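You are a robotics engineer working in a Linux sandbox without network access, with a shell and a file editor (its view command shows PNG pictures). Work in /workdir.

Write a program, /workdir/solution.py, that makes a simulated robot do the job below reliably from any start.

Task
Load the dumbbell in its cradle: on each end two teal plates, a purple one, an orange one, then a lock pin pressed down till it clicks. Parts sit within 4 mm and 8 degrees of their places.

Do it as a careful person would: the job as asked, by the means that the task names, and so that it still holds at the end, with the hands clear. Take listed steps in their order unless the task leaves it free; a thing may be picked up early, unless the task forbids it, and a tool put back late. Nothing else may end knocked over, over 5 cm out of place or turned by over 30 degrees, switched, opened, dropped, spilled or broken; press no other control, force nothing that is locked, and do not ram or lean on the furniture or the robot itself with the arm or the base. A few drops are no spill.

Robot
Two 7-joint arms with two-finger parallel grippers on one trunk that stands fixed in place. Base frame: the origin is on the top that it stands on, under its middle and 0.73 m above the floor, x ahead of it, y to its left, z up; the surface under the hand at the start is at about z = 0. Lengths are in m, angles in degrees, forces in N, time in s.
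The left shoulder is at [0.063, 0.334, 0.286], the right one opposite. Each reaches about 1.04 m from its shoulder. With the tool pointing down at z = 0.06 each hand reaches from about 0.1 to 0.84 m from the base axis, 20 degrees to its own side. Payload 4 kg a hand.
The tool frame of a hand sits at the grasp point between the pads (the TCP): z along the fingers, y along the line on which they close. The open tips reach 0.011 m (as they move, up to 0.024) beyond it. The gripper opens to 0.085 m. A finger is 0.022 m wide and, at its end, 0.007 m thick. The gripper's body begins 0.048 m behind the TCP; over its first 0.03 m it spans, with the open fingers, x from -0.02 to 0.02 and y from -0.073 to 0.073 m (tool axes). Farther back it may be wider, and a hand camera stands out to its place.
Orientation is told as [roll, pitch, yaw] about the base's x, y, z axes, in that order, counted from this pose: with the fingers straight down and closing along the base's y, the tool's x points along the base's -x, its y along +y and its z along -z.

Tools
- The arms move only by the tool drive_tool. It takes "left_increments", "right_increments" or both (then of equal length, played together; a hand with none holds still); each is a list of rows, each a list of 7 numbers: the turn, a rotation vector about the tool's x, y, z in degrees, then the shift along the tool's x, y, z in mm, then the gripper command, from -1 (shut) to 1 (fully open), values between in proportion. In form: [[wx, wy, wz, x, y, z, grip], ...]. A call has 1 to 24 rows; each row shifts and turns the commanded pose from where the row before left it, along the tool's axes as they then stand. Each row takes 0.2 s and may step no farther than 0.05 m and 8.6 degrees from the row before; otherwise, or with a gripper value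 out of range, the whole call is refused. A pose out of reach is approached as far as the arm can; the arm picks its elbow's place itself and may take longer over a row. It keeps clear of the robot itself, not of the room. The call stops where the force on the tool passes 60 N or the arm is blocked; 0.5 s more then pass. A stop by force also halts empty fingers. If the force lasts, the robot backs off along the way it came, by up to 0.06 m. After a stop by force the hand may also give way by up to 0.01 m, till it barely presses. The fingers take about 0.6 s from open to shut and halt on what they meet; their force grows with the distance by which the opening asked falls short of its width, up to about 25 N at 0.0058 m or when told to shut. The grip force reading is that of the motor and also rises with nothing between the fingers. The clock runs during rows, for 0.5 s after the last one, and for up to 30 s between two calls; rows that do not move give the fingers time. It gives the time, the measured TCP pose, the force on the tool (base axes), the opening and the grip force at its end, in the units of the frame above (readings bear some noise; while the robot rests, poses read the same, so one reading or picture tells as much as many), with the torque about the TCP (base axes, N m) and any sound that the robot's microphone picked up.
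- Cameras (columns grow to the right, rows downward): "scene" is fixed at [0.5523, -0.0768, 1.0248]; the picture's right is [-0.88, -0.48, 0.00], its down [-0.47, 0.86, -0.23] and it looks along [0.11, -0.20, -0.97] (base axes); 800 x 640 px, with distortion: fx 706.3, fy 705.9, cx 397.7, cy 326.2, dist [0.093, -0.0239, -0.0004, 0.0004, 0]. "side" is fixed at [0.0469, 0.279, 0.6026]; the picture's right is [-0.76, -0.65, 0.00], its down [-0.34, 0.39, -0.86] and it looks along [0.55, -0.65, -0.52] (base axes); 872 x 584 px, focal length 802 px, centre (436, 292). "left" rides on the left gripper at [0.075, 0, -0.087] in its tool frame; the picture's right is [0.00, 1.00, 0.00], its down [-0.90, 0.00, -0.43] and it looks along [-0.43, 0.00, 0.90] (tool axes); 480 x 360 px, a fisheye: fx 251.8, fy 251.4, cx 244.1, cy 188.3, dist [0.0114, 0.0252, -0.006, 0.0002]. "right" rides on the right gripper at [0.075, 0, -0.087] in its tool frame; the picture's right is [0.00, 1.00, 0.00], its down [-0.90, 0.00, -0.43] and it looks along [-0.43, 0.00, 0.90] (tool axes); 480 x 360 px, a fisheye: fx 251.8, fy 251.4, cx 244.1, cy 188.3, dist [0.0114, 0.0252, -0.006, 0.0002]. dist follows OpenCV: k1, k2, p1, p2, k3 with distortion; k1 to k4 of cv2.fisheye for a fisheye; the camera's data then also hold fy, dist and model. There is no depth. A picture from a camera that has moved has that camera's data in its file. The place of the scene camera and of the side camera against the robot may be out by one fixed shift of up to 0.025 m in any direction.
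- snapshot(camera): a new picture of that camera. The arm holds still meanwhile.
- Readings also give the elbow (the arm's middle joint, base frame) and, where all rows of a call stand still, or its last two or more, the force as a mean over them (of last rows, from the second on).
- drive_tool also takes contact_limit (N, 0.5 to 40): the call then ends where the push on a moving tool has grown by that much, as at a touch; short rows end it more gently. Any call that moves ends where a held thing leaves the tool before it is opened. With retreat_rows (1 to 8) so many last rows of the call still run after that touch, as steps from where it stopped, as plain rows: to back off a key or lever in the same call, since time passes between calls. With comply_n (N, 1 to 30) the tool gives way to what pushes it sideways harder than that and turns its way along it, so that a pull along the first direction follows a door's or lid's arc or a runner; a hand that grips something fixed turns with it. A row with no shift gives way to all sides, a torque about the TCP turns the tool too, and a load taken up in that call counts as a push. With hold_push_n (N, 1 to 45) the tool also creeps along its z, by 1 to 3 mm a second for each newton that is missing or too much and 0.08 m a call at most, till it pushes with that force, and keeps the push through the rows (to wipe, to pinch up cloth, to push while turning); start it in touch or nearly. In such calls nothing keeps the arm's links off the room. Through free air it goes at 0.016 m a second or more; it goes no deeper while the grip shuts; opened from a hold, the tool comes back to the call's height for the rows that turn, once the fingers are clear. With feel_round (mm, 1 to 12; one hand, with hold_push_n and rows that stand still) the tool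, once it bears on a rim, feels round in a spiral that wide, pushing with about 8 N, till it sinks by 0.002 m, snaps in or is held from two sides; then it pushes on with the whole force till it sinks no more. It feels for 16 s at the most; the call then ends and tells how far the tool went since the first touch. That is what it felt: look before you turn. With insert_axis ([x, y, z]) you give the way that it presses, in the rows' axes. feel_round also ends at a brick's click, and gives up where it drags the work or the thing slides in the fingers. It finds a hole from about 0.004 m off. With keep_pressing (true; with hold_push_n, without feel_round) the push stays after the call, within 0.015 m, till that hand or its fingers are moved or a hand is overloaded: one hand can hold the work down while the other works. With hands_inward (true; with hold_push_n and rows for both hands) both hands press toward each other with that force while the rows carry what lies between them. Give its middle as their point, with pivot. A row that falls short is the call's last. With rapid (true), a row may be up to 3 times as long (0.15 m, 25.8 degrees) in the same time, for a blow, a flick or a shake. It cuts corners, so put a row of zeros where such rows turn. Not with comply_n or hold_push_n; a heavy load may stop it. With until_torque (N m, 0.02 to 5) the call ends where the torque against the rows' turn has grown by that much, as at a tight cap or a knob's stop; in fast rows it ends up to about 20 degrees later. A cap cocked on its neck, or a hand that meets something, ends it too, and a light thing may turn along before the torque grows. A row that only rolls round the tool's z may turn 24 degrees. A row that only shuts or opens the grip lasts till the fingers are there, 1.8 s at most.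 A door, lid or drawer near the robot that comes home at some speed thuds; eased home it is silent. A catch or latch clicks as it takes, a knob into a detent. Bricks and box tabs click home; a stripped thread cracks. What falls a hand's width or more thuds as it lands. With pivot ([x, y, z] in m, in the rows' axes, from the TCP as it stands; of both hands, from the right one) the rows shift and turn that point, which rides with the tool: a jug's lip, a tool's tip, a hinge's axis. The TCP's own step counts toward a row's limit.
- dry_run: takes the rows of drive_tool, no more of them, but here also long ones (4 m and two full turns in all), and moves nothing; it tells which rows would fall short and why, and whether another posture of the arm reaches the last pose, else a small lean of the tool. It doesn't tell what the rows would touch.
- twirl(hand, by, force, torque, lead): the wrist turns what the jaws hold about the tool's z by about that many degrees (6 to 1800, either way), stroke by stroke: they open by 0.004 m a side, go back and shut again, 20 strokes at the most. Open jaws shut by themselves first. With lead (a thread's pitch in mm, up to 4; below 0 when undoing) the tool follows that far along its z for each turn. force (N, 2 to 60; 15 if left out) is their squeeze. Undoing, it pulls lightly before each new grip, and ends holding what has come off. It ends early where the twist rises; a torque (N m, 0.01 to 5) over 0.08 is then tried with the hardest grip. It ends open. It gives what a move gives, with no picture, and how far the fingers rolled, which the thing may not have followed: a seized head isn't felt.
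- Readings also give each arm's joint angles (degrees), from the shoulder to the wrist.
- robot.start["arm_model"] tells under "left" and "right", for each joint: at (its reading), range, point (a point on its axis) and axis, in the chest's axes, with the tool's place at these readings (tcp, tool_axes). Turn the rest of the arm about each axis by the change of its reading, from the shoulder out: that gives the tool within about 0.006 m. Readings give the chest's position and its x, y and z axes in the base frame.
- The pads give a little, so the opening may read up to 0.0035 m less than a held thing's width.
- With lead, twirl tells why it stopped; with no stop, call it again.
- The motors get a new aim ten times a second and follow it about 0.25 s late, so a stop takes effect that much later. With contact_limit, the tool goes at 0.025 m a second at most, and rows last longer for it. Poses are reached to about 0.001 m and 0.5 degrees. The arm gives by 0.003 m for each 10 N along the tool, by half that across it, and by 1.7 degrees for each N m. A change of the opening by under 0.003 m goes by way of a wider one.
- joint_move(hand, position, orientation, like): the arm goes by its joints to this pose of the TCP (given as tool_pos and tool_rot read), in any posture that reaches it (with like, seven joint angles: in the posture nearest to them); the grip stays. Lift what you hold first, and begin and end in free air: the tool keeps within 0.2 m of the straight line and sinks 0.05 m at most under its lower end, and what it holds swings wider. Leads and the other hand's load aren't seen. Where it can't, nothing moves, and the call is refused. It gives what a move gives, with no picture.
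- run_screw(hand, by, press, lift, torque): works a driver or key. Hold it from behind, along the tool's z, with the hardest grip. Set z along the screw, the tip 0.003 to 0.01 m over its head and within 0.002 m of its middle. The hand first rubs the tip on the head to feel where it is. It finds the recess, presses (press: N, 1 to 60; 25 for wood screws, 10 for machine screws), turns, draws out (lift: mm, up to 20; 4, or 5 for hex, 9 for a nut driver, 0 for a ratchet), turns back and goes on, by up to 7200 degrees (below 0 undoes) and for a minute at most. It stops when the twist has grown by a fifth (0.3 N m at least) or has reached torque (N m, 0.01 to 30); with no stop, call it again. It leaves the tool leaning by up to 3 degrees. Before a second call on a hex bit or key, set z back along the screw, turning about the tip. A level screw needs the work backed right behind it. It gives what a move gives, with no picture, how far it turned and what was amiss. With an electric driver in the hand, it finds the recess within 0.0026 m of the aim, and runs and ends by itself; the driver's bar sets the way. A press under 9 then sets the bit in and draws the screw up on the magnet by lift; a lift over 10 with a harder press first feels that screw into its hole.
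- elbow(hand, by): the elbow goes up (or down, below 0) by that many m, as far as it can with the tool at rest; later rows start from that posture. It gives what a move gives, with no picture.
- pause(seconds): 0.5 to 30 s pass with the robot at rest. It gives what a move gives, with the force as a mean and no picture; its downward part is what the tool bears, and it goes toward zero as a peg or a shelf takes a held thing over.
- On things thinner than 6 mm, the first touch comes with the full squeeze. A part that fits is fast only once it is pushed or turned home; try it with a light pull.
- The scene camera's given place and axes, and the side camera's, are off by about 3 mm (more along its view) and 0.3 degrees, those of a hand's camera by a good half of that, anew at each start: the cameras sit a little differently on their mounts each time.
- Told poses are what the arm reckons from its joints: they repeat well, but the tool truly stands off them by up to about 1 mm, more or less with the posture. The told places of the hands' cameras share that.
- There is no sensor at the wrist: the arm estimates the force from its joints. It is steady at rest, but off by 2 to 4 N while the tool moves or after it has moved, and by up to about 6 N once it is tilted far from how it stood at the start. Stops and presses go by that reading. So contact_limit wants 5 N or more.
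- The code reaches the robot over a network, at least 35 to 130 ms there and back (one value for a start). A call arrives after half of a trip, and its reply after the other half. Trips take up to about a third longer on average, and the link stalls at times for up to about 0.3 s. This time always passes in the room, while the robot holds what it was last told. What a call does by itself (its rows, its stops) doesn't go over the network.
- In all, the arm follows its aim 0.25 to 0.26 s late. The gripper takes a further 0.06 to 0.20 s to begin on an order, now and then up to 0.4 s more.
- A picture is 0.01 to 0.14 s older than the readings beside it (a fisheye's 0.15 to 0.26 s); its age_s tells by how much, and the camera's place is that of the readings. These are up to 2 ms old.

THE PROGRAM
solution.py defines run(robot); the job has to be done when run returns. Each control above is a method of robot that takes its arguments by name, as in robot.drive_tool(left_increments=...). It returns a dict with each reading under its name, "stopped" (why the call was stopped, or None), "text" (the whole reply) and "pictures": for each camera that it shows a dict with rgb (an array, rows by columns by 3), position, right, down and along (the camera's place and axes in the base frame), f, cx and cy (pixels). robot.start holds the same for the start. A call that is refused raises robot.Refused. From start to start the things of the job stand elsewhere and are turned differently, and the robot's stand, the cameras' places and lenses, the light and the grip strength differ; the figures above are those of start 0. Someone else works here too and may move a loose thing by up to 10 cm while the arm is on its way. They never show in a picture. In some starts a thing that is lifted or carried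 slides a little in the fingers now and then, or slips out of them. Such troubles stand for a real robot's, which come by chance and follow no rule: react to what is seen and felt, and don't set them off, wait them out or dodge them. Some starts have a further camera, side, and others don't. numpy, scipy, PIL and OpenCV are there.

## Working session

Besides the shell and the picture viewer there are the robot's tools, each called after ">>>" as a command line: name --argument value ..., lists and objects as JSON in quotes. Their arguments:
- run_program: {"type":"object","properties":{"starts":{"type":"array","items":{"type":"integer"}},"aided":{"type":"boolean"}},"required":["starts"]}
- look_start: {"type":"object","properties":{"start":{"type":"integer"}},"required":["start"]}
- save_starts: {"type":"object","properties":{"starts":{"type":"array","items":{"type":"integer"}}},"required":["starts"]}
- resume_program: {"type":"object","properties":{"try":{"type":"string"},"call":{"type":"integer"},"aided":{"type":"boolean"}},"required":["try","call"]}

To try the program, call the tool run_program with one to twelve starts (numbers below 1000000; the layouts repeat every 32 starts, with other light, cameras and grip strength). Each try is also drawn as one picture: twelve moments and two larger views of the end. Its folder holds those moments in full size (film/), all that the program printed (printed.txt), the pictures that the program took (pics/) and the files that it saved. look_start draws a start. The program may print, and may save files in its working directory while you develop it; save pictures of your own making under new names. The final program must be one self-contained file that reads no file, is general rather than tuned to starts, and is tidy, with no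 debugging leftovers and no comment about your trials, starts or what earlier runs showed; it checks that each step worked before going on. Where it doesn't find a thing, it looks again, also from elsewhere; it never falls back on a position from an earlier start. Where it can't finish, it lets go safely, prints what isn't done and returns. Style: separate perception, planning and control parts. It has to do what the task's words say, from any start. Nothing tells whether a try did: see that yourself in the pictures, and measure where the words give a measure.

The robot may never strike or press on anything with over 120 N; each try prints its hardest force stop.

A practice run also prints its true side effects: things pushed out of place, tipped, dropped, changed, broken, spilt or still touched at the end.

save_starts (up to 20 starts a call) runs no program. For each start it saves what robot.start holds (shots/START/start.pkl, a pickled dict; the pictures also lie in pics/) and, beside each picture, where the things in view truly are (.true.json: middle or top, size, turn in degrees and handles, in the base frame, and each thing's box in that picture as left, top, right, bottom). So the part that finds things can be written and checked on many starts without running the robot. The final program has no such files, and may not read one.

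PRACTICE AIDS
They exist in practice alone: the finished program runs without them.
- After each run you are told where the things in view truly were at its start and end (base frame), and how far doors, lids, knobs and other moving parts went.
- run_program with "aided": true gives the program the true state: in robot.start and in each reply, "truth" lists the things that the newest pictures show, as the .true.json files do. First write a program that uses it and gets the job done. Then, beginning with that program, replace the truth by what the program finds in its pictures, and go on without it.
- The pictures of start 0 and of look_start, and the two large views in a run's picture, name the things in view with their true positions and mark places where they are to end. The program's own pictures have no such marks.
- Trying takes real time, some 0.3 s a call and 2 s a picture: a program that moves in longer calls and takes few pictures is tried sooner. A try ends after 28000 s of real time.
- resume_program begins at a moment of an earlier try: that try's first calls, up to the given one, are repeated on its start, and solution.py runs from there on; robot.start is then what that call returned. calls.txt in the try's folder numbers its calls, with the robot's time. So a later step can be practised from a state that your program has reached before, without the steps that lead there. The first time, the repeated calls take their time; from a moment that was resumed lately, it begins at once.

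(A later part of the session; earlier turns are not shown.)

```bash
cd /workdir; cat src/60_arm.py src/70_skills.py src/80_job.py
```

```text
# ======================================================================================
# Control, part 1: one arm
# ======================================================================================

class Trouble(Exception):
    """A step did not go as planned."""


def between(start, end, share):
    return start @ twist_pose(share * pose_twist(inverse(start) @ end))


class Arm:
    """Moves one hand in the base frame. `aim` is the pose last commanded."""

    MAX_ROWS = 24

    def __init__(self, robot, hand):
        self.robot, self.hand = robot, hand
        self.reply = robot.start
        self.reach = Reach(robot.start, hand)
        self.camera = Camera()
        self.aim = self.tool
        self.opening = self.gap
        self.cramped = False            # whether a move has fallen short in the present posture

    def _read(self, name):
        return np.array(self.reply[f"{self.hand}_{name}"], float)

    @property
    def tool(self):
        axes = Rotation.from_euler("xyz", self._read("tool_rot"), degrees=True).as_matrix()
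        return pose(self._read("tool_pos"), axes @ DOWN)

    @property
    def gap(self):
        return float(self._read("finger_gap"))

    @property
    def heard_click(self):
        return any(sound in str(self.reply.get("heard")) for sound in ("snap", "click"))

    def _row(self, start, end):
        twist = pose_twist(inverse(start) @ end)
        command = np.clip(2 * self.opening / FULL_OPENING - 1, -1, 1)
        return [float(value) for value in (*np.degrees(twist[3:]), *(twist[:3] / MM), command)]

    def _aim_after_stop(self, poses):
        """A stop leaves the aim on the rows' line, as far along as the tool got."""
        tool = self.tool
        passed = [between(start, end, share) for start, end in zip(poses, poses[1:])
                  for share in np.linspace(0, 1, 26)]
        nearest = min(passed, key=lambda frame: np.linalg.norm(frame[:3, 3] - tool[:3, 3]))
        off, askew = separation(nearest, tool)
        return nearest if off < 3 * MM and askew < 2 else tool

    def _drive(self, poses, **options):
        """Drives through the poses, one row each. Returns why it stopped early, or None."""
        for first in range(0, len(poses), self.MAX_ROWS):
            batch = [self.aim, *poses[first:first + self.MAX_ROWS]]
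            rows = [self._row(start, end) for start, end in zip(batch, batch[1:])]
            self.reply = self.robot.drive_tool(**{f"{self.hand}_increments": rows}, **options)
            if self.reply["stopped"]:
                self.aim = self._aim_after_stop(batch)
                return self.reply["stopped"]
            self.aim = batch[-1]
        return None

    def move(self, *waypoints, step=30 * MM, rest=0):
        """Moves through free air, then stands still for some rows."""
        poses = self.reach.path([self.aim, *waypoints], step)
        if not rest and all(np.allclose(frame, self.aim, atol=1e-4) for frame in poses):
            return
        stopped = self._drive(poses + poses[-1:] * rest)
        if stopped:
            raise Trouble(f"the {self.hand} arm was stopped: {stopped}")
        off, askew = separation(self.tool, self.aim)
        if off > 8 * MM or askew > 4:
            self.aim, self.cramped = self.tool, True
            raise Trouble(f"the {self.hand} arm fell short by {off / MM:.0f} mm and {askew:.0f} degrees")

    def feel(self, *waypoints, force, step=5 * MM):
        """Moves slowly till it meets that force. Returns how far short of the last waypoint it ended."""
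        way = [self.aim, *waypoints]
        self._drive(self.reach.path(way, step, swing=3), contact_limit=force)
        return (way[-1] - self.tool)[:3, 3] @ unit((way[-1] - way[-2])[:3, 3])

    def set_opening(self, opening):
        self.opening = min(opening, FULL_OPENING)
        self._drive([self.aim])

    def unwind(self, tool, posture):
        """Goes to the pose by the joints, into the posture nearest to the given angles."""
        angles = Rotation.from_matrix(tool[:3, :3] @ DOWN).as_euler("xyz", degrees=True)
        self.reply = self.robot.joint_move(hand=self.hand, position=tool[:3, 3].tolist(),
                                           orientation=angles.tolist(), like=list(posture))
        self.aim, self.cramped = self.tool, False

    def raise_elbow(self):
        """Brings the elbow back up if it has swung aside."""
        span = self.reach.span(self.tool)
        if angle_between(np.cross(span, self._read("elbow") - self.reach.shoulder), np.cross(span, Z)) > 25:
            self.reply = self.robot.elbow(hand=self.hand, by=0.2)

    def trim(self):
        """At rest, takes up half of the lag between aim and tool; the rest is friction, which varies."""
        self.aim = between(self.aim, self.tool, 0.5)

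    def look(self):
        """A picture from the hand's camera; the arm has to be at rest."""
        self.trim()
        picture = self.robot.snapshot(camera=self.hand)["pictures"][self.hand]
        return View(picture, self.camera, [Thing("gripper", gripper_shape(round(self.gap / MM)), self.tool)])
# ======================================================================================
# Control, part 2: carrying out the steps, and checking each
# ======================================================================================

STILL_ROWS = 3
TOUCH_FORCE, HAUL_FORCE = 10, 30
SEATING_OVERRUN = 3 * MM
EMPTY_STEP, LOADED_STEP = 45 * MM, 14 * MM
# Where a way in is tried, one try after the other: how far (mm) beside the seat, in two directions.
NUDGES = ((0, 0), (2, 0), (-2, 0), (4, 0), (-4, 0), (0, 1.8), (0, -1.8))


class Worker:
    """Does the agenda's steps with one arm and keeps the scene up to date."""

    def __init__(self, arm, scene, agenda):
        self.arm, self.reach, self.scene, self.agenda = arm, arm.reach, scene, agenda
        self.taken = None               # the thing in the fingers, its grasp and the frame that it came from

    def perform(self, step):
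        {Transfer: self._transfer, Haul: self._haul, Poke: self._poke, Stroke: self._stroke}[type(step)](*step)

    # ---- getting about and looking

    def _follow(self, route, opening):
        if route is None:
            raise Trouble("there is no free way for the hand")
        step = LOADED_STEP if self.taken else EMPTY_STEP
        self.arm.move(route[0], step=min(step, 30 * MM))
        self.arm.raise_elbow()
        self.arm.opening = opening
        self.arm.move(*route[1:-1], step=step)
        self.arm.raise_elbow()
        self.arm.move(route[-1], step=min(step, 30 * MM), rest=STILL_ROWS)

    def travel(self, tool, opening, planner=None):
        if self.taken:
            raise Trouble("the hand is not free")
        self._follow((planner or self.agenda.planner()).route(self.arm.aim, tool, opening), opening)

    def look_from(self, sights, planner=None):
        """Pictures for the sights (target, yaw, slant, distance) that the hand can take safely."""
        planner, views = planner or self.agenda.planner(), []
        for tool in (planner.vantage(*sight) for sight in sights):
            if tool is not None:
                self.travel(tool, FULL_OPENING, planner)
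                views.append(self.arm.look())
        return views

    def examine_bar(self, slant):
        """Looks at the bar from both its sides. Returns whether that showed its roll."""
        bar = self.scene.one("bar")
        views = self.look_from([(bar.position, bearing(bar.axis) + side, slant, 0.22) for side in (90, 270)])
        clear = bool(views) and self.scene.examine_bar(views)
        Dumbbell(self.scene).square_up()
        return clear

    def _check(self, thing, view):
        """Refits a thing that should stand in view, with what it stands on or carries."""
        dumbbell = Dumbbell(self.scene)
        if dumbbell.seated and thing in (dumbbell.bar, *dumbbell.parts()):
            gone = thing in dumbbell.refit([view], [] if thing is dumbbell.bar else [thing])
        else:
            load = self.scene.riders(thing) if thing.kind == "rack" else []
            gone = thing not in (BENCH, dumbbell.cradle) and self.scene.confirm(thing, [view], load=load) is False
        if gone:
            raise Trouble(f"the {name_of(thing)} is not where it should be")

    # ---- gripping

    def _descend(self, tool):
        if self.arm.feel(self.reach.backed(tool, 0.6 * HOVER), tool, force=TOUCH_FORCE) > 2.5 * MM:
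            raise Trouble("the fingers met something on their way down")

    def _take(self, thing, grasp):
        self.travel(self.reach.backed(thing.frame @ grasp.stance, HOVER), grasp.opening)
        self._check(thing, self.arm.look())
        if not self.agenda.planner(-MM).can_grip(thing, grasp):
            raise Trouble(f"the {name_of(thing)} lies too badly for this grip")
        self._descend(thing.frame @ grasp.stance)
        self.arm.set_opening(0)
        if abs(self.arm.gap + MM - grasp.width) > 4 * MM:
            self.arm.set_opening(grasp.opening)
            raise Trouble(f"the fingers did not close on the {name_of(thing)}")

    def _withdraw(self):
        self.arm.move(self.reach.backed(self.arm.aim, RETREAT), step=15 * MM, rest=STILL_ROWS)

    def _let_go(self, opening):
        self.arm.set_opening(opening)
        self.taken = None
        self._withdraw()

    def _grasp_as_seen(self, thing, grasp, view):
        """The grasp, corrected for how the thing now sits in the fingers. Glare can hide a pin's small head."""
        thing.frame = self.arm.tool @ inverse(grasp.hold)
        shown = self.scene.confirm_held(thing, self.arm.tool, [view])
        if self.arm.gap < grasp.width / 2 or (shown is False and thing.kind != "pin"):
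            raise Trouble(f"the {name_of(thing)} is not in the fingers as it should be")
        return grasp.holding(thing, self.arm.tool)

    # ---- the steps

    def _transfer(self, thing, grasp, placement):
        self._take(thing, grasp)
        rack, grip = self.scene.rack_of(thing), self.arm.aim
        self.taken = thing, grasp, grip @ inverse(grasp.hold)
        self.arm.move(self.reach.within(shifted(grip, LIFT * Z)), step=10 * MM, rest=STILL_ROWS)
        view = self.arm.look()
        self._grasp_as_seen(thing, grasp, view)
        if rack and self.scene.confirm(rack, [view], load=[r for r in self.scene.riders(rack) if r is not thing]) is False:
            self.arm.feel(grip, force=TOUCH_FORCE)
            self._let_go(grasp.opening)
            raise Trouble(f"the rack came along with the {name_of(thing)}")
        self._deliver(thing, grasp, placement)

    def _deliver(self, thing, grasp, placement):
        """Carries the held thing to its berth and lets it go there."""
        held = grasp.holding(thing, self.arm.tool)
        self._follow(self.agenda.planner().carry(thing, held, self.arm.aim, placement, low=True), 0)
        berth, seat = placement.berth, placement.seat
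        short = self._insert(thing, grasp, berth, seat)
        self._let_go(grasp.width + RELEASE_PLAY)
        thing.frame = berth.resting(seat, short)
        if thing.kind == "bar":
            self.examine_bar(35)
        else:
            self._check(thing, self.arm.look())

    def _insert(self, thing, grasp, berth, seat):
        """Takes the held thing into its seat. Returns how far short of the seat it is."""
        for nudge in NUDGES:
            view = self.arm.look()
            seen = self._grasp_as_seen(thing, grasp, view)
            self._check(berth.host, view)
            plans = (self.agenda.planner(margin).placement(thing, seen, berth, seat) for margin in MARGINS)
            placement = next(filter(None, plans), None)
            if placement is None:
                raise Trouble(f"the {name_of(thing)} sits too badly in the fingers")
            aimed = placement.short or -SEATING_OVERRUN
            nudged = berth.nudged(seat, seen.hold, nudge)
            start, goal = (berth.frame(nudged, short) @ seen.hold for short in (berth.lead, aimed))
            self.arm.move(start, step=10 * MM, rest=2)
            self.arm.trim()
            short = aimed + self.arm.feel(goal, force=berth.force, step=berth.pace)
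            if self.arm.gap < grasp.width / 2:
                raise Trouble(f"the {name_of(thing)} slipped out of the fingers")
            if short <= berth.slack + berth.grace:
                return short
            self.arm.move(start, step=10 * MM, rest=STILL_ROWS)
        raise Trouble(f"the {name_of(thing)} would not go into its place")

    def _haul(self, thing, grasp, goal):
        self._take(thing, grasp)
        start = self.arm.tool
        short = self.arm.feel(goal @ grasp.stance, force=HAUL_FORCE if thing.kind == "rack" else TOUCH_FORCE)
        if thing.kind != "rack":
            self._let_go(grasp.opening)
            return self.scene.forget(thing)
        self.agenda.note_haul(thing)
        displace([thing, *self.scene.riders(thing)], shifted(thing.frame, (self.arm.tool - start)[:3, 3] * [1, 1, 0]))
        self._let_go(grasp.opening)
        self._check(thing, self.arm.look())
        if short > 10 * MM:
            raise Trouble("the rack would not slide")

    def _poke(self, thing, start, end):
        self.travel(self.reach.backed(start, HOVER), 0)
        self._descend(start)
        self.arm.feel(end, force=TOUCH_FORCE, step=3 * MM)
        self.arm.move(between(self.arm.aim, start, 0.1), step=5 * MM)
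        self._withdraw()
        self.scene.forget(thing)

    def _stroke(self, thing, home, opening, start, end, overruns, force):
        self.travel(self.reach.backed(start, HOVER), opening)
        self._descend(start)
        way, arrived = unit((end - start)[:3, 3]), False
        for overrun in overruns:
            short = self.arm.feel(shifted(end, overrun * way), force=force, step=3 * MM) - overrun
            arrived = self.arm.heard_click or short < MM
            if arrived or self.arm.reply["stopped"]:
                break
        self.arm.move(shifted(self.arm.aim, -5 * MM * way), step=5 * MM)
        self._withdraw()
        if thing.kind == "pin":
            if not arrived:
                raise Trouble("the pin did not click home")
            self.scene.clicked.append(thing)
        thing.frame = home
        self._check(thing, self.arm.look())

    # ---- after a setback

    def _still_holds(self):
        return self.taken and self.arm.gap > self.taken[1].width / 2

    def put_back(self):
        """Takes what the hand still holds back to a safe place, and gets the hand clear."""
        if not self._still_holds():
            return self._let_go(self.arm.gap + RELEASE_PLAY)
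        thing, grasp, origin = self.taken
        thing.frame = self.arm.tool @ inverse(grasp.hold)
        way_back = self.agenda.way_back(thing, grasp.holding(thing, self.arm.tool), origin)
        if way_back is None:
            raise Trouble(f"there is no way back for the {name_of(thing)}")
        return self._deliver(*way_back)

    def put_down(self):
        """Lowers what the hand holds onto whatever lies under it, and lets go."""
        if self._still_holds():
            self.arm.feel(shifted(self.arm.aim, -self.arm.aim[2, 3] * Z), force=TOUCH_FORCE)
        self._let_go(self.arm.gap + RELEASE_PLAY)
# ======================================================================================
# The job
# ======================================================================================

IDLE_POSE = pose((0.35, 0.35, 0.38), downward(45))
SAFE_HEIGHT = 0.33
# Poses of the working hand that leave the scene camera a free view of the bench.
PARKING_POSES = [pose((0.27, -0.36, SAFE_HEIGHT), downward(90)), pose((0.30, -0.12, SAFE_HEIGHT), downward(90))]
PARKING_POSTURE = (6, -14, 10, 114, 2, 80, -86)
WORK_AREA = ((0.33, -0.7), (0.8, 0.0))
# What the hand's camera looks at, from the cradle: x, y, the tool's yaw, the slant and the distance.
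WIDE_SIGHTS = [(-0.15, 0.12, 90, 22, 0.33), (0.15, 0.12, 90, 22, 0.33), (0.0, 0.10, 180, 12, 0.30),
               (0.19, 0.18, 270, 15, 0.31), (0.0, 0.16, 270, 20, 0.33), (-0.19, 0.18, 270, 15, 0.31)]
CLOSE_SIGHTS = [(-0.09, -0.04, 90, 15, 0.27), (0.09, -0.04, 90, 15, 0.27), (0.1, 0.0, 190, 35, 0.27),
                (0.08, 0.0, 260, 45, 0.27), (-0.08, 0.0, 280, 45, 0.27), (-0.1, 0.0, 310, 45, 0.27)]
SURVEY_AREA = ((-0.42, -0.2), (0.36, 0.42))
SURVEY_SHIFTS = [(0, 0, 0), (0.04, -0.05, 25), (-0.05, 0.05, -25)]
MOST_STEPS, MOST_SETBACKS = 70, 12


class Job:
    """Looks, plans and works till the dumbbell is loaded or nothing more can be done."""

    def __init__(self, robot):
        self.robot, self.scene = robot, Scene()
        self.idle_arm, self.arm = Arm(robot, "left"), Arm(robot, "right")
        self.agenda = Agenda(self.arm.reach, self.scene)
        self.worker = Worker(self.arm, self.scene, self.agenda)
        self.shifts = itertools.cycle(SURVEY_SHIFTS)

    def _make_room(self):
        self.idle_arm.move(IDLE_POSE, step=45 * MM)

    def _take_posture(self):
        """Lifts the hand and parks it with the elbow up and the wrist in the middle of its range."""
        if self.arm.aim[2, 3] < SAFE_HEIGHT - 30 * MM:
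            lifted = shifted(self.arm.aim, (SAFE_HEIGHT - self.arm.aim[2, 3]) * Z)
            self.arm.move(self.arm.reach.within(lifted))
        self.arm.unwind(PARKING_POSES[0], PARKING_POSTURE)

    def _sight_cradle(self):
        """The cradle as the scene camera shows it, which is only roughly in its place."""
        for parking in PARKING_POSES:
            self.arm.move(parking, step=45 * MM)
            view = View(self.robot.snapshot(camera="scene")["pictures"]["scene"], Camera())
            for frame, rating in Search([view], *WORK_AREA).candidates("cradle", *POSTURES["cradle"], 3)[:1]:
                if rating >= KIT["cradle"][1]:
                    cradle = make("cradle", frame if frame[0, 0] > 0 else turned(frame, Z, 180))
                    self.scene.leaflet_foot = leaflet_foot(view, cradle)
                    return cradle
        raise Trouble("the cradle is not in sight")

    def _survey(self):
        """Finds all the things of the job, looking again from elsewhere while one is missing."""
        known_bars = self.scene.of("bar")
        for sights in (WIDE_SIGHTS, CLOSE_SIGHTS, WIDE_SIGHTS, WIDE_SIGHTS):
            cradle = self.scene.one("cradle") if self.scene.of("cradle") else self._sight_cradle()
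            planner = Planner(self.arm.reach, [cradle, *self.scene.things, *self.scene.backdrops(cradle)], MARGINS[0])
            dx, dy, twist = next(self.shifts)
            views = self.worker.look_from([(cradle.position + (x + dx, y + dy, 0), yaw + twist, slant, distance)
                                           for x, y, yaw, slant, distance in sights], planner)
            self.scene.update(views, *(cradle.position[:2] + corner for corner in SURVEY_AREA))
            if not self.scene.missing():
                break
        if not (self.scene.of("cradle") and self.scene.of("bar")):
            raise Trouble("not found: " + ", ".join(self.scene.missing()))
        if self.scene.of("bar") != known_bars:
            if not self.scene.examine_bar(views) or Dumbbell(self.scene).roll > 15:
                self.worker.examine_bar(45)
        Dumbbell(self.scene).square_up()

    def _work(self):
        """Does steps till there is none left that a fresh survey bears out."""
        self._survey()
        surveys = 1
        while self.agenda.steps_taken < MOST_STEPS:
            step = self.agenda.next_step()
            if step:
                self.worker.perform(step)
                surveys = self.agenda.setbacks_in_a_row = 0
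                if step.thing not in self.scene.things:
                    self._survey()
            elif surveys < (len(SURVEY_SHIFTS) if self.agenda.undone() else 1):
                self._survey()
                surveys += 1
            else:
                return

    def _succeeds(self, action):
        try:
            action()
            return True
        except (Trouble, self.robot.Refused) as trouble:
            print(f"Setback: {trouble}.")
            self.agenda.setbacks += 1
            self.agenda.setbacks_in_a_row += 1
            return False

    def run(self):
        """Returns what is not done, in words."""
        self._succeeds(self._make_room)
        self._succeeds(self._take_posture)
        while self.agenda.setbacks < MOST_SETBACKS and not self._succeeds(self._work):
            if not self._succeeds(self.worker.put_back):
                self._succeeds(self.worker.put_down)
            if self.arm.cramped and not self.worker.taken:
                self._succeeds(self._take_posture)
        self._succeeds(lambda: self.worker.travel(PARKING_POSES[0], FULL_OPENING))
        return self.agenda.undone()


def run(robot):
    undone = Job(robot).run()
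    print("Not done: " + "; ".join(undone) + "." if undone else "The dumbbell is loaded and locked.")
```

```bash
cd /workdir; cat src/54_planner.py; cat src/47_dumbbell.py
```

```text
# ======================================================================================
# Planning, part 3: motions that keep clear of everything
# ======================================================================================

Placement = namedtuple("Placement", "berth seat short")
Transfer = namedtuple("Transfer", "thing grasp placement")
Haul = namedtuple("Haul", "thing grasp goal")
Poke = namedtuple("Poke", "thing start end")
# A push from start to end, which should take the thing to its home. The arm gives, so it is aimed beyond.
Stroke = namedtuple("Stroke", "thing home opening start end overruns force")

HOVER, RETREAT, LIFT, HEADROOM = 70 * MM, 60 * MM, 30 * MM, 12 * MM
TRAVEL_MARGIN = 16 * MM
END_ZONE, END_MARGIN = 60 * MM, 6 * MM      # where a carry begins and ends, the things have just been seen
SLIDE_ROOM = 12 * MM                # under a carried thing, which may slide down in the fingers
STEEPEST_LEAN = 66
STRADDLE_OPENING, POKE_GAP = 28 * MM, 3 * MM
SHOVE_OVERRUN, SHOVE_FORCE = 2 * MM, 18
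PRESS_OVERRUNS, PRESS_FORCE = np.arange(3, 16, 3) * MM, 35


@functools.lru_cache(maxsize=None)
def hand_skin(gap_mm):
    return np.vstack([gripper_shape(gap_mm).skin, WRIST.skin])


def corners_between(start, end):
    """Places for a bend in the way between two places, the shortest ways first."""
    low, high = np.minimum(start, end) - (40 * MM, 0), np.maximum(start, end) + (40 * MM, 0)
    corners = np.array(list(itertools.product(*np.linspace(low, high, 5).T)))
    lengths = np.linalg.norm(corners - start, axis=1) + np.linalg.norm(corners - end, axis=1)
    return list(corners[np.argsort(lengths)])


class Planner:
    """Plans among a set of things. Close work keeps the margin; chance varies the choices."""

    def __init__(self, reach, things, margin, chance=lambda: 0.0):
        self.reach, self.things, self.margin, self.chance = reach, list(things), margin, chance
        self.obstacles = {obstacle: obstacle.bounds for obstacle in (BENCH, *self.things)}
        self.grasps = functools.lru_cache(None)(lambda thing: list(grasps_for(thing)))
        self.rough_grasps = functools.lru_cache(None)(lambda thing: list(rough_grasps_for(thing)))
        self.can_grip = functools.lru_cache(None)(self._can_grip)

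    def supposing(self, gone=(), added=()):
        things = [thing for thing in self.things if thing not in gone]
        return Planner(self.reach, [*things, *added], self.margin, self.chance)

    def _touched(self, points, margin, ignored=()):
        """The obstacles that come nearer to the points than the margin."""
        coordinates = np.ascontiguousarray(points.T)
        for obstacle, (low, high) in self.obstacles.items():
            if obstacle not in ignored:
                near = np.ones(len(points), bool)
                for values, least, most in zip(coordinates, low - margin, high + margin):
                    near &= (values > least) & (values < most)
                if near.any() and obstacle.clearance(points[near], margin + MM) < margin:
                    yield obstacle

    def _sweeps(self, skin, frames, margin, ignored=()):
        """Whether the points keep the margin in all the frames. A few of them are tried first."""
        batches = itertools.chain([np.vstack([apply(frame, skin[::17]) for frame in frames])],
                                  (apply(frame, skin) for frame in frames))
        return not any(any(self._touched(points, margin, ignored)) for points in batches)

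    def _passes(self, opening, *waypoints, ignored=()):
        """Whether the hand can go straight from pose to pose in close work."""
        tools = [waypoints[0], *self.reach.path(waypoints, 10 * MM)]
        clear = self._sweeps(hand_skin(round(opening / MM)), tools, self.margin, ignored)
        return clear and self.reach.allows(waypoints)

    def _crossing(self, ends, corner):
        """Poses from one end to the other: straight, or by way of a corner."""
        if corner is not None:
            straight = self.reach.path(ends, 20 * MM)
            before, after = (np.linalg.norm(corner - tool[:3, 3]) for tool in ends)
            bend = straight[int(before / (before + after) * (len(straight) - 1))]
            ends = [ends[0], pose(corner, bend[:3, :3]), ends[1]]
        return [ends[0], *map(self.reach.within, self.reach.path(ends, 40 * MM))]

    def _is_roomy(self, across, skin, load):
        """Whether the hand, and the load that it may have, keep their margins on the way across."""
        tools = np.array([across[0], *self.reach.path(across, 14 * MM if load else 20 * MM)])
        distances = np.linalg.norm(tools[:, None, :3, 3] - tools[[0, -1], :3, 3], axis=-1)
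        at_ends = distances.min(1) < END_ZONE
        end_margin = np.clip(distances.max() / 2, MM, END_MARGIN if load else TRAVEL_MARGIN)
        return all(self._sweeps(skin, frames, margin)
                   and (load is None or self._sweeps(load.skin, pose(-SLIDE_ROOM * Z) @ frames, margin))
                   for frames, margin in ((tools[~at_ends], TRAVEL_MARGIN), (tools[at_ends], end_margin))
                   if len(frames))

    def route(self, start, end, opening, load=None, corners=()):
        """Waypoints up, across and down, as low as is safe.

        The load is a thing in the tool frame. By one of the corners (x, y), the way may lead round obstacles.
        """
        skin = hand_skin(round(opening / MM))
        skin = skin if load is None else np.vstack([skin, load.skin])
        beside = [list(self._touched(apply(tool, skin), MM)) for tool in (start, end)]
        lowest = (min if corners else max)(start[2, 3], end[2, 3])
        for height in np.arange(lowest, 0.42, 8 * MM if corners else 15 * MM):
            ends = [self.reach.within(shifted(tool, max(height - tool[2, 3], 0) * Z)) for tool in (start, end)]
            legs = [self.reach.path(leg, 10 * MM) for leg in zip((start, end), ends)]
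            for corner in (None, *(np.r_[corner, height] for corner in corners)):
                across = self._crossing(ends, corner)
                if (self.reach.allows(across[1:]) and self._is_roomy(across, skin, load)
                        and all(self._sweeps(skin, leg, MM, near) for leg, near in zip(legs, beside))):
                    return [*across, end]
        return None

    def _can_grip(self, thing, grasp):
        tool = thing.frame @ grasp.stance
        return (self._passes(grasp.width, tool, ignored=[thing]) and self._passes(grasp.opening, tool)
                and self._passes(grasp.opening, tool, self.reach.backed(tool, HOVER)))

    def is_grippable(self, thing):
        return any(self.can_grip(thing, grasp) for grasp in self.grasps(thing))

    def _is_vacant(self, thing, berth, seat):
        """Whether the thing itself can slide into the seat."""
        frames = [berth.frame(seat, short) for short in np.arange(3 * MM, berth.lead + 5 * MM, 5 * MM)]
        others = [obstacle for obstacle in self.obstacles if obstacle.kind in ("backdrop", berth.host.kind)]
        return self._sweeps(thing.shape.skin, frames, 0, [thing, *others])

    def placement(self, thing, grasp, berth, seat):
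        """How far the hand can take the thing into the seat and still let go; None if not far enough."""
        def tool(short):
            return berth.frame(seat, short) @ grasp.hold

        opening = min(grasp.width + RELEASE_PLAY, FULL_OPENING)
        if not self._passes(grasp.width, tool(berth.slack), tool(berth.lead), ignored=[thing]):
            return None
        for short in np.arange(0, berth.slack + MM / 2, MM):
            if self._passes(opening, tool(short), ignored=[thing]):
                clear = self._passes(opening, tool(short), self.reach.backed(tool(short), RETREAT), ignored=[thing])
                return Placement(berth, seat, short) if clear else None
        return None

    def transfer(self, thing, berth, held=None):
        """The easiest way to take the thing to the berth, or None. It may be held in some grasp already."""
        if not (self._is_vacant(thing, berth, berth.seats[0]) and (held or self.is_grippable(thing))):
            return None
        grasps = [held] if held else self.grasps(thing)
        stances, holds = np.array([(grasp.stance, grasp.hold) for grasp in grasps]).swapaxes(0, 1)
        places = berth.host.frame @ np.array(berth.seats) @ holds[:, None]
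        lined_up = pose(-berth.lead * berth.host.frame[:3, :3] @ berth.inward) @ places
        costs = self.reach.effort(thing.frame @ stances) + [grasp.cost + self.chance() for grasp in grasps]
        costs = costs[:, None] + np.maximum(self.reach.effort(places), self.reach.effort(lined_up))
        costs[lean_of(places) > STEEPEST_LEAN] = np.inf
        while np.isfinite(costs.min()):
            chosen, seat = np.unravel_index(costs.argmin(), costs.shape)
            grasp = grasps[chosen]
            if not (held or self.can_grip(thing, grasp)):
                costs[chosen] = np.inf
                continue
            placement = self.placement(thing, grasp, berth, berth.seats[seat])
            if placement and self.carry(thing, grasp, thing.frame @ grasp.stance, placement):
                return Transfer(thing, grasp, placement)
            costs[(np.abs(places - places[chosen, seat]) < [0.03, 0.03, 0.03, 3 * MM]).all((2, 3))] = np.inf
        return None

    def carry(self, thing, grasp, start, placement, low=False):
        """The route of a held thing to a little above where it is lined up.

        A low route goes round things rather than over them, so that what slips does not fall far.
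        """
        berth = placement.berth
        end = self.reach.within(shifted(berth.frame(placement.seat, berth.lead) @ grasp.hold, HEADROOM * Z))
        corners = corners_between(start[:2, 3], end[:2, 3]) if low else ()
        return self.supposing([thing]).route(start, end, grasp.width, thing.at(inverse(grasp.hold)), corners)

    def slides(self, things, shift):
        """Whether the things can slide that far together. They may graze what they stand on or lie against."""
        points = np.vstack([thing.skin for thing in things])
        grazed = list(self._touched(points, self.margin + MM, things))
        frames = [pose(share * shift) for share in np.linspace(0, 1, 13)[1:]]
        return (self._sweeps(points, frames, self.margin, [*things, *grazed])
                and self._sweeps(points + 2 * MM * Z, frames, -1.5 * MM, things))

    def haul(self, thing, riders, shift):
        """Slides a gripped thing, with what stands in it."""
        grasps = [grasp for grasp in (*self.grasps(thing), *self.rough_grasps(thing)) if self.can_grip(thing, grasp)]
        for grasp in sorted(grasps, key=lambda grasp: grasp.cost + self.reach.effort(thing.frame @ grasp.stance)):
            start = thing.frame @ grasp.stance
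            end = shifted(start, shift)
            if self._passes(grasp.opening, start, end, self.reach.backed(end, RETREAT), ignored=[thing, *riders]):
                return Haul(thing, grasp, shifted(thing.frame, shift))
        return None

    def poke(self, thing, shift):
        """Pushes a loose part along with the tips of the shut fingers."""
        way, fingers, points = unit(shift), gripper_shape(0).skin, thing.skin
        behind = -((points - thing.position) @ way)[np.abs((points - thing.position) @ np.cross(Z, way)) < 12 * MM].min()
        starts = []
        for yaw, lean, height in itertools.product(range(0, 360, 30), range(-60, 61, 15), (5, 9, 13, 30)):
            axes = turn(Z, yaw) @ turn(Y, lean) @ DOWN
            tool = pose(np.r_[thing.position[:2], points[:, 2].min() + height * MM] - finger_reach(0) * axes[:, 2], axes)
            hand = apply(tool, fingers)
            hand = hand[hand[:, 2] < points[:, 2].max() - 3 * MM]
            if len(hand):
                starts.append(shifted(tool, -(((hand - thing.position) @ way).max() + behind + POKE_GAP) * way))
        strokes = [(start, shifted(start, shift + POKE_GAP * way)) for start in starts if self._passes(0, start)]
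        stroke = self._clearest(strokes, 0, [thing])
        return stroke and Poke(thing, *stroke)

    def _clearest(self, pairs, opening, ignored):
        """The easiest of some straight strokes that the hand can make."""
        for start, end in sorted(pairs, key=lambda pair: self.reach.effort(pair[0]) + self.chance()):
            if (self._passes(opening, start, end, ignored=ignored)
                    and self._passes(opening, start, self.reach.backed(start, HOVER), ignored=ignored)
                    and self._passes(opening, end, self.reach.backed(end, RETREAT), ignored=ignored)):
                return start, end
        return None

    def shove(self, dumbbell, end):
        """Pushes the plates of one end home with the sides of the fingers, astride the sleeve.

        A bar that stands out to this end is pushed on till it is in the middle of the cradle.
        """
        bar, plates = dumbbell.bar, dumbbell.plates(end)
        home, loose = plate_place(len(plates) - 1), dumbbell.looseness(end)
        behind = PLATE_THICKNESS[plates[-1].kind] / 2 + FINGER_HALF_WIDTH
        pairs = []
        for spin, flip in itertools.product(range(-40, 41, 10), (1, -1)):
            axes = turn(X, spin) @ axes_from(-Z, flip * Y)
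            astride = pose(axes @ [0, 0, 7 * MM - finger_reach(STRADDLE_OPENING)], axes)
            start, stop = (bar.frame @ shifted(astride, end * (middle + behind) * X)
                           for middle in (home + max(loose, 0) + 9 * MM, home))
            pairs.append((self.reach.within(start, 4), stop))
        stroke = self._clearest(pairs, STRADDLE_OPENING, plates)
        overrun = SHOVE_OVERRUN + np.clip(end * dumbbell.offset[0], 0, 3 * MM)
        return stroke and Stroke(plates[-1], shifted(plates[-1].frame, -end * loose * bar.axis), STRADDLE_OPENING,
                                 *stroke, [overrun], SHOVE_FORCE)

    def pull_off(self, dumbbell, end):
        """Draws the outermost plate off the sleeve. Left near the sleeve's end, its weight tips the bar."""
        plate = dumbbell.plates(end)[-1]
        outward = unit((plate.position - dumbbell.bar.position) * [1, 1, 0])
        along = np.linalg.norm(plate.position - dumbbell.bar.position)
        return self.haul(plate, [], (BAR_END + 30 * MM - along) * outward)

    def press(self, dumbbell, end):
        """Presses a pin down with the tips of the shut fingers, clear of the plates."""
        bar, pin, rise = dumbbell.bar, dumbbell.pin(end), dumbbell.pin_rise(end)
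        top = pin_mouth(end) + PIN_HEAD * Z + end * 4.5 * MM * X
        pairs = []
        for spin, flip in itertools.product((0, -8, 8, -16, 16), (1, -1)):
            axes = turn(X, spin) @ axes_from(-Z, flip * Y)
            pairs.append([bar.frame @ pose(top + above * Z - finger_reach(0) * axes[:, 2], axes)
                          for above in (max(rise, 5 * MM) + 8 * MM, 0)])
        stroke = self._clearest(pairs, 0.0, [pin])
        return stroke and Stroke(pin, shifted(pin.frame, -rise * Z), 0.0, *stroke, PRESS_OVERRUNS, PRESS_FORCE)

    def vantage(self, target, yaw, slant, distance):
        """A clear pose from which the camera looks at the target, slanted towards its own side."""
        for less, farther in itertools.product((0, 8, 16, 24), (0, 0.04, 0.08)):
            axes = downward(yaw)
            axes = turn(axes[:, 1], angle_between(Z, CAMERA_SIGHT) - slant + less) @ axes
            for lean in range(0, 45, 5):
                outward = turn(np.cross(target - self.reach.shoulder, Z), lean)
                tool = viewpoint(target, outward @ axes, distance + farther)
                if self.reach.allows(tool):
                    if self._sweeps(hand_skin(round(FULL_OPENING / MM)), [tool], TRAVEL_MARGIN):
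                        return tool
                    break
        return None
class Dumbbell:
    """How far the dumbbell is put together, read from the scene."""

    def __init__(self, scene):
        self.scene, self.cradle, self.bar = scene, scene.one("cradle"), scene.one("bar")
        self.offset = apply(inverse(self.cradle.frame), self.bar.position) - SEAT_HEIGHT * Z
        self.roll = angle_between(self.bar.frame[:3, 2], Z)
        self.in_cradle = (np.abs(self.offset) < 12 * MM).all() and abs(self.bar.axis @ self.cradle.axis) > 0.99
        self.seated = self.in_cradle and self.roll < 8 and (np.abs(self.offset) < 3.5 * MM).all()

    def top_odds_by_height(self):
        """The notches take the bar only with its top up; upside down it stays high on them."""
        if not self.in_cradle or abs(wrapped(self.roll, 180)) > 10 or 3 * MM < self.offset[2] < 6.5 * MM:
            return 0
        return 10 if (self.offset[2] < 5 * MM) == (self.roll < 90) else -10

    def _local(self, thing):
        return apply(inverse(self.bar.frame), thing.position)

    def plates(self, end):
        """The plates on this end, from the collar outwards."""
        places = {plate: self._local(plate) * [end, 1, 1] for plate in self.scene.of(*PLATE_RADIUS)}
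        return sorted((plate for plate, (x, y, z) in places.items() if 0 < x < BAR_END and np.hypot(y, z) < 8 * MM),
                      key=lambda plate: places[plate][0])

    def next_kind(self):
        """What has to be put in its place next."""
        return (*LOADING_ORDER, "pin", "pin")[min(len(self.plates(end)) for end in ENDS)] if self.seated else "bar"

    def in_order(self, end):
        colours = tuple(plate.kind for plate in self.plates(end))
        return colours == LOADING_ORDER[:len(colours)]

    def looseness(self, end):
        """How far the outermost plate stands off its place."""
        plates = self.plates(end)
        return end * self._local(plates[-1])[0] - plate_place(len(plates) - 1) if plates else 0.0

    def is_tight(self, end):
        holds_pin_up = self.pin(end) and self.pin_rise(end) > 12 * MM
        return self.looseness(end) < (0.8 if holds_pin_up else 2) * MM

    def _pin_offset(self, pin, end):
        return self._local(pin) - pin_mouth(end) - PIN_HEAD / 2 * Z

    def pin(self, end):
        """The pin that stands in this end's hole, if any."""
        return next((pin for pin in self.scene.of("pin") if is_upright(pin)
                     and (np.abs(self._pin_offset(pin, end)) < [5 * MM, 5 * MM, PIN_SHAFT]).all()), None)

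    def pin_rise(self, end):
        return self._pin_offset(self.pin(end), end)[2]

    def is_locked(self, end):
        return self.pin(end) in self.scene.clicked and self.pin_rise(end) < 2.5 * MM

    def parts(self):
        return [part for end in ENDS for part in (*self.plates(end), self.pin(end)) if part]

    def square_up(self):
        """Gives a seated bar the pose that the notches leave it, and centres the notches on it."""
        if self.seated:
            self.cradle.frame = self.cradle.frame @ pose([0, self.offset[1], 0])
            if self.bar.axis @ self.cradle.axis < 0:
                self.bar.frame = turned(self.bar.frame, Z, 180)
            displace([self.bar, *self.parts()], self._seat())

    def _seat(self):
        seat = self.cradle.frame @ pose([self.offset[0], 0, SEAT_HEIGHT])
        return seat if seat[:3, 0] @ self.bar.axis > 0 else turned(seat, Z, 180)

    def outer_parts(self):
        """The parts that show well: the pins, and the last plate on each end."""
        return [part for end in ENDS for part in (*self.plates(end)[-1:], self.pin(end)) if part]

    def refit(self, views, parts):
        """Refits the seated bar and some parts on it. Returns those that the views contradict."""
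        axes = self.bar.frame[:3, :3]
        verdicts = [self.scene.confirm(self.bar, views, leeway([1.5, 0.4, 0], 0, axes), [self._seat()], self.parts())]
        for part in parts:
            along = self._local(part)[0]
            if part.kind == "pin":
                guesses = [pose(pin_mouth(np.sign(along)) + (PIN_HEAD / 2 + rise) * Z, axes_along(-Z))
                           for rise in PIN_RISES]
                allowed = leeway([0.2, 0.2, 1], [1, 1, 0], axes)
            else:
                guesses, allowed = [pose([along, 0, -PLATE_SAG])], leeway([2, 0.1, 0], [0, 0.5, 0.5], axes)
            verdicts.append(self.scene.confirm(part, views, allowed, [self.bar.frame @ guess for guess in guesses]))
        return [thing for thing, verdict in zip([self.bar, *parts], verdicts) if verdict is False]
```

```bash
cd /workdir; cat src/56_agenda.py
```

```text
# ======================================================================================
# Planning, part 4: what to do next
# ======================================================================================

MARGINS = (2.5 * MM, 1.2 * MM, 0.0)


class Agenda:
    """Chooses the next step from the state of the scene."""

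    def __init__(self, reach, scene):
        self.reach, self.scene = reach, scene
        self.rack_homes = []
        self.steps_taken = self.setbacks = self.setbacks_in_a_row = 0
        self._last_place = np.zeros(3)
        self._random = np.random.default_rng(0)

    def planner(self, margin=MARGINS[0]):
        things = itertools.chain(self.scene.things, *map(self.scene.backdrops, self.scene.of("cradle")))
        return Planner(self.reach, things, margin, lambda: min(self.setbacks, 3) * self._random.random())

    def next_step(self):
        """The first step that can be done, with as wide a margin as possible; None if there is none."""
        self.steps_taken += 1
        step = next(filter(None, self._steps([self.planner(margin) for margin in MARGINS])), None)
        if step:
            self._last_place = step.thing.position.copy()
        return step

    def _steps(self, planners):
        """The job's own steps. A loose part is moved for no other gain if it balks, or if they lead nowhere."""
        dumbbell = Dumbbell(self.scene)
        loose = [part for part in self.scene.of(*PLATE_RADIUS, "pin")
                 if part not in dumbbell.parts() and not self.scene.rack_of(part)]
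        if self.setbacks_in_a_row % 3 == 2:
            balking = [part for part in loose if np.linalg.norm(part.position - self._last_place) < 25 * MM]
            for part, planner in itertools.product(balking, planners):
                yield from self._freeing(planner, part)
        for planner in planners:
            yield from self._options(planner)
        wanted = [part for part in loose if part.kind == dumbbell.next_kind()]
        hemmed_in = [part for part in loose if part not in wanted and not self._lies_free(planners[0], part)]
        for part, planner in itertools.product(wanted + hemmed_in, planners):
            yield from self._freeing(planner, part)

    def way_back(self, thing, grasp, origin):
        """Where to put a held thing that cannot go on, standing or lying as it did at its origin."""
        before = thing.at(origin)
        spots = self._free_spots(thing, origin[2, 3] - before.skin[:, 2].min())
        berths = self._free_blocks(thing) if thing.kind == "pin" and is_upright(before) else []
        berths += [] if self.scene.rack_of(before) else [bench_berth([origin])]
        berths += [bench_berth([pose(spot, origin[:3, :3])]) for spot in spots]
        plans = (self.planner(margin).transfer(thing, berth, grasp) for berth in berths for margin in MARGINS)
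        return next(filter(None, plans), None)

    def note_haul(self, rack):
        """Remembers where a rack stood before it was first hauled."""
        if all(rack is not self._rack_from(home) for home in self.rack_homes):
            self.rack_homes.append(rack.frame)

    def undone(self):
        """What is still to do, in words."""
        if not (self.scene.of("cradle") and self.scene.of("bar")):
            return ["the bar or its cradle was not found, so nothing could be checked"]
        dumbbell = Dumbbell(self.scene)
        left = [] if dumbbell.seated else ["the bar is not seated in the cradle"]
        for end, name in ENDS.items():
            if lacking := LOADING_ORDER[len(dumbbell.plates(end)):]:
                left.append(f"the {name} end lacks plates ({', '.join(lacking)})")
            if not dumbbell.in_order(end) or not dumbbell.is_tight(end):
                left.append(f"the plates on the {name} end are not in their places")
            if not dumbbell.is_locked(end):
                left.append(f"the {name} end is not locked")
        return left + ["a rack is not back in its place" for _ in self._strayed_racks()]

    def _options(self, planner):
        dumbbell = Dumbbell(self.scene)
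        if not all(map(dumbbell.in_order, ENDS)):
            return
        for end in ENDS:
            if not dumbbell.is_tight(end):
                yield planner.shove(dumbbell, end) if dumbbell.seated else planner.pull_off(dumbbell, end)
                return
        loose_pins = [pin for pin in self.scene.of("pin") if pin not in map(dumbbell.pin, ENDS)]
        fewest = min(len(dumbbell.plates(end)) for end in ENDS)
        if fewest < len(LOADING_ORDER):
            for pin in loose_pins:
                if (np.abs(apply(inverse(dumbbell.cradle.frame), pin.position)[:2]) < (0.165, 0.075)).all():
                    yield from self._parking(planner, pin)
            if dumbbell.seated:
                yield from self._clearing_for(self._loading, planner, loose_pins)
            else:
                yield from self._clearing_for(self._seating, planner, loose_pins)
            return
        for end, pin in itertools.product(ENDS, loose_pins):
            if not dumbbell.pin(end) and is_upright(pin):
                yield planner.transfer(pin, hole_berth(dumbbell.bar, end))
        for pin in loose_pins:
            yield from self._parking(planner, pin)
        for end in ENDS:
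            if dumbbell.pin(end) and not dumbbell.is_locked(end):
                yield planner.press(dumbbell, end)
        for rack, home in self._strayed_racks():
            riders, shift = self.scene.riders(rack), home[:3, 3] - rack.position
            if planner.slides([rack, *riders], shift):
                yield planner.haul(rack, riders, shift)

    def _clearing_for(self, options, planner, pins):
        """The options; failing those, the parking of a pin that stands in their way."""
        yield from options(planner)
        for gone in (*([pin] for pin in pins), pins):
            if any(options(planner.supposing(gone))):
                for pin in gone:
                    yield from self._parking(planner, pin)

    def _seating(self, planner):
        """The bar into the cradle: a quarter turn at a time if it is rolled, by way of a freer place if hemmed in."""
        dumbbell = Dumbbell(self.scene)
        bar, berths = dumbbell.bar, [cradle_berth(dumbbell.cradle)]
        if dumbbell.roll > (100 if dumbbell.in_cradle else 30):
            berths.append(cradle_berth(dumbbell.cradle, (-90, 90)))
        for berth in berths:
            yield planner.transfer(bar, berth)
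        level = turn(np.cross(Z, bar.axis), 90 - angle_between(bar.axis, Z)) @ bar.frame[:3, :3]
        for spot, yaw in itertools.product(self._free_spots(bar, COLLAR_RADIUS), range(0, 360, 45)):
            moved = bar.at(pose(spot, turn(Z, yaw - bearing(bar.axis)) @ level))
            aside = planner.transfer(bar, bench_berth([moved.frame]))
            if aside and any(planner.supposing([bar], [moved]).transfer(moved, berth) for berth in berths):
                yield aside

    def _loading(self, planner):
        """The next plate onto the lighter end; if it cannot go there at once, it is first put handier."""
        dumbbell = Dumbbell(self.scene)
        end = min(ENDS, key=lambda end: len(dumbbell.plates(end)))
        index = len(dumbbell.plates(end))
        berth = sleeve_berth(dumbbell.bar, end, index)
        entry = berth.frame(berth.seats[0], berth.lead)[:3, 3]
        plates = sorted((plate for plate in self.scene.of(LOADING_ORDER[index]) if plate not in dumbbell.parts()),
                        key=lambda plate: np.linalg.norm(plate.position - entry))
        for plate in plates:
            yield planner.transfer(plate, berth)
            if not self.scene.rack_of(plate) and planner.is_grippable(plate):
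                yield from self._standing_up(planner, plate, berth)
        for plate in plates:
            if self.scene.rack_of(plate):
                yield from self._fetching(planner, self.scene.rack_of(plate), plate, berth)

    def _standing_up(self, planner, plate, berth):
        """A plate that fell badly is stood on its rim at a free spot, from where it can go to the berth."""
        for spot in self._free_spots(plate, PLATE_RADIUS[plate.kind]):
            stood = [plate.at(pose(spot, turn(Z, yaw))) for yaw in range(0, 180, 30)]
            ways = [side * trial.axis for trial in stood for side in (1, -1)
                    if planner.supposing([plate], [trial]).transfer(trial, berth)]
            if ways:
                yield planner.transfer(plate, bench_berth(spun(spot, ways, 15)))

    def _fetching(self, planner, rack, plate, berth):
        """Hauls of a rack, shortest first, after which the plate is well within reach."""
        riders = self.scene.riders(rack)
        nearer = rack.axis * np.sign(rack.axis @ (self.reach.shoulder - rack.position))
        for spare, distance, skew in itertools.product((12 * MM, 3 * MM), np.arange(20, 131, 10) * MM, (0, -20, 20)):
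            way = turn(Z, skew) @ nearer
            short = planner.supposing([rack, *riders], [thing.at(shifted(thing.frame, (distance - spare) * way))
                                                        for thing in (rack, *riders) if thing is not plate])
            moved = plate.at(shifted(plate.frame, (distance - spare) * way))
            if planner.slides([rack, *riders], distance * way) and short.supposing(added=[moved]).transfer(moved, berth):
                yield planner.haul(rack, riders, distance * way)

    def _parking(self, planner, pin):
        """The pin into the block of a rack; if it lies badly for that, to a free spot first."""
        if self.scene.rack_of(pin) or not planner.is_grippable(pin):
            return
        berths = self._free_blocks(pin)
        for berth in berths:
            yield planner.transfer(pin, berth)
        if not is_upright(pin):
            ways = sorted(map(heading, range(0, 360, 45)), key=lambda way: angle_between(way, pin.axis))
            for spot, way in itertools.product(self._free_spots(pin, PIN_RADIUS), ways):
                laid = pin.at(pose(spot, axes_along(way)))
                if any(planner.supposing([pin], [laid]).transfer(laid, berth) for berth in berths):
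                    yield planner.transfer(pin, bench_berth(spun(spot, [way], 15)))

    def _freeing(self, planner, part):
        """Moves that give a loose part more room: it is carried clear, or else dragged or pushed out."""
        if part.kind == "pin":
            yield from self._parking(planner, part)
        level = [heading(degrees) for degrees in range(0, 360, 30)]
        postures = ([(PIN_RADIUS, level)] if part.kind == "pin" else
                    [(PLATE_RADIUS[part.kind], level), (PLATE_THICKNESS[part.kind] / 2, [Z, -Z])])
        for height, directions in postures:
            for spot in self._free_spots(part, height):
                yield planner.transfer(part, bench_berth(spun(spot, directions, 15)))
        outward = self._free_spots(part, 0)[0] - part.position
        ways = sorted(map(heading, range(0, 360, 20)), key=lambda way: planner.chance() - way @ unit(outward))
        for way, distance in itertools.product(ways, (60 * MM, 40 * MM, 25 * MM)):
            moved = part.at(shifted(part.frame, distance * way))
            if planner.slides([part], distance * way) and planner.supposing([part], [moved]).is_grippable(moved):
                yield planner.haul(part, [], distance * way) or planner.poke(part, distance * way)

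    def _lies_free(self, planner, part):
        room = min(other.clearance(part.skin, 30 * MM) for other in self.scene.without(part))
        return room > 20 * MM and planner.is_grippable(part)

    def _free_blocks(self, pin):
        """The berths for the pin in the racks that carry no other pin, the nearest first."""
        racks = [rack for rack in self.scene.of("rack")
                 if all(thing.kind != "pin" or thing is pin for thing in self.scene.riders(rack))]
        racks.sort(key=lambda rack: np.linalg.norm(rack.position - self.reach.shoulder))
        return [block_berth(rack) for rack in racks]

    def _free_spots(self, thing, height):
        """A few places over the bench, beside the cradle, that have much room round them."""
        spots = apply(self.scene.one("cradle").frame,
                      lattice((*range(-260, -179, 20), 180, 200), range(0, 121, 20), [height / MM]))
        room = [min(other.clearance(spot[None], 70 * MM) for other in self.scene.without(thing)) for spot in spots]
        chosen = []
        for spot in spots[np.argsort(0.02 * np.linalg.norm(spots - thing.position, axis=1) - room)]:
            if all(np.linalg.norm(spot - other) > 55 * MM for other in (thing.position, *chosen)):
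                chosen.append(spot)
        return chosen[:3]

    def _rack_from(self, home):
        return min(self.scene.of("rack"), key=lambda rack: np.linalg.norm(rack.position - home[:3, 3]))

    def _strayed_racks(self):
        """The racks that were hauled away, each with the frame that it came from."""
        for home in self.rack_homes:
            rack = self._rack_from(home)
            if np.linalg.norm(rack.position - home[:3, 3]) > 12 * MM:
                yield rack, pose(home[:3, 3], rack.frame[:3, :3])
```

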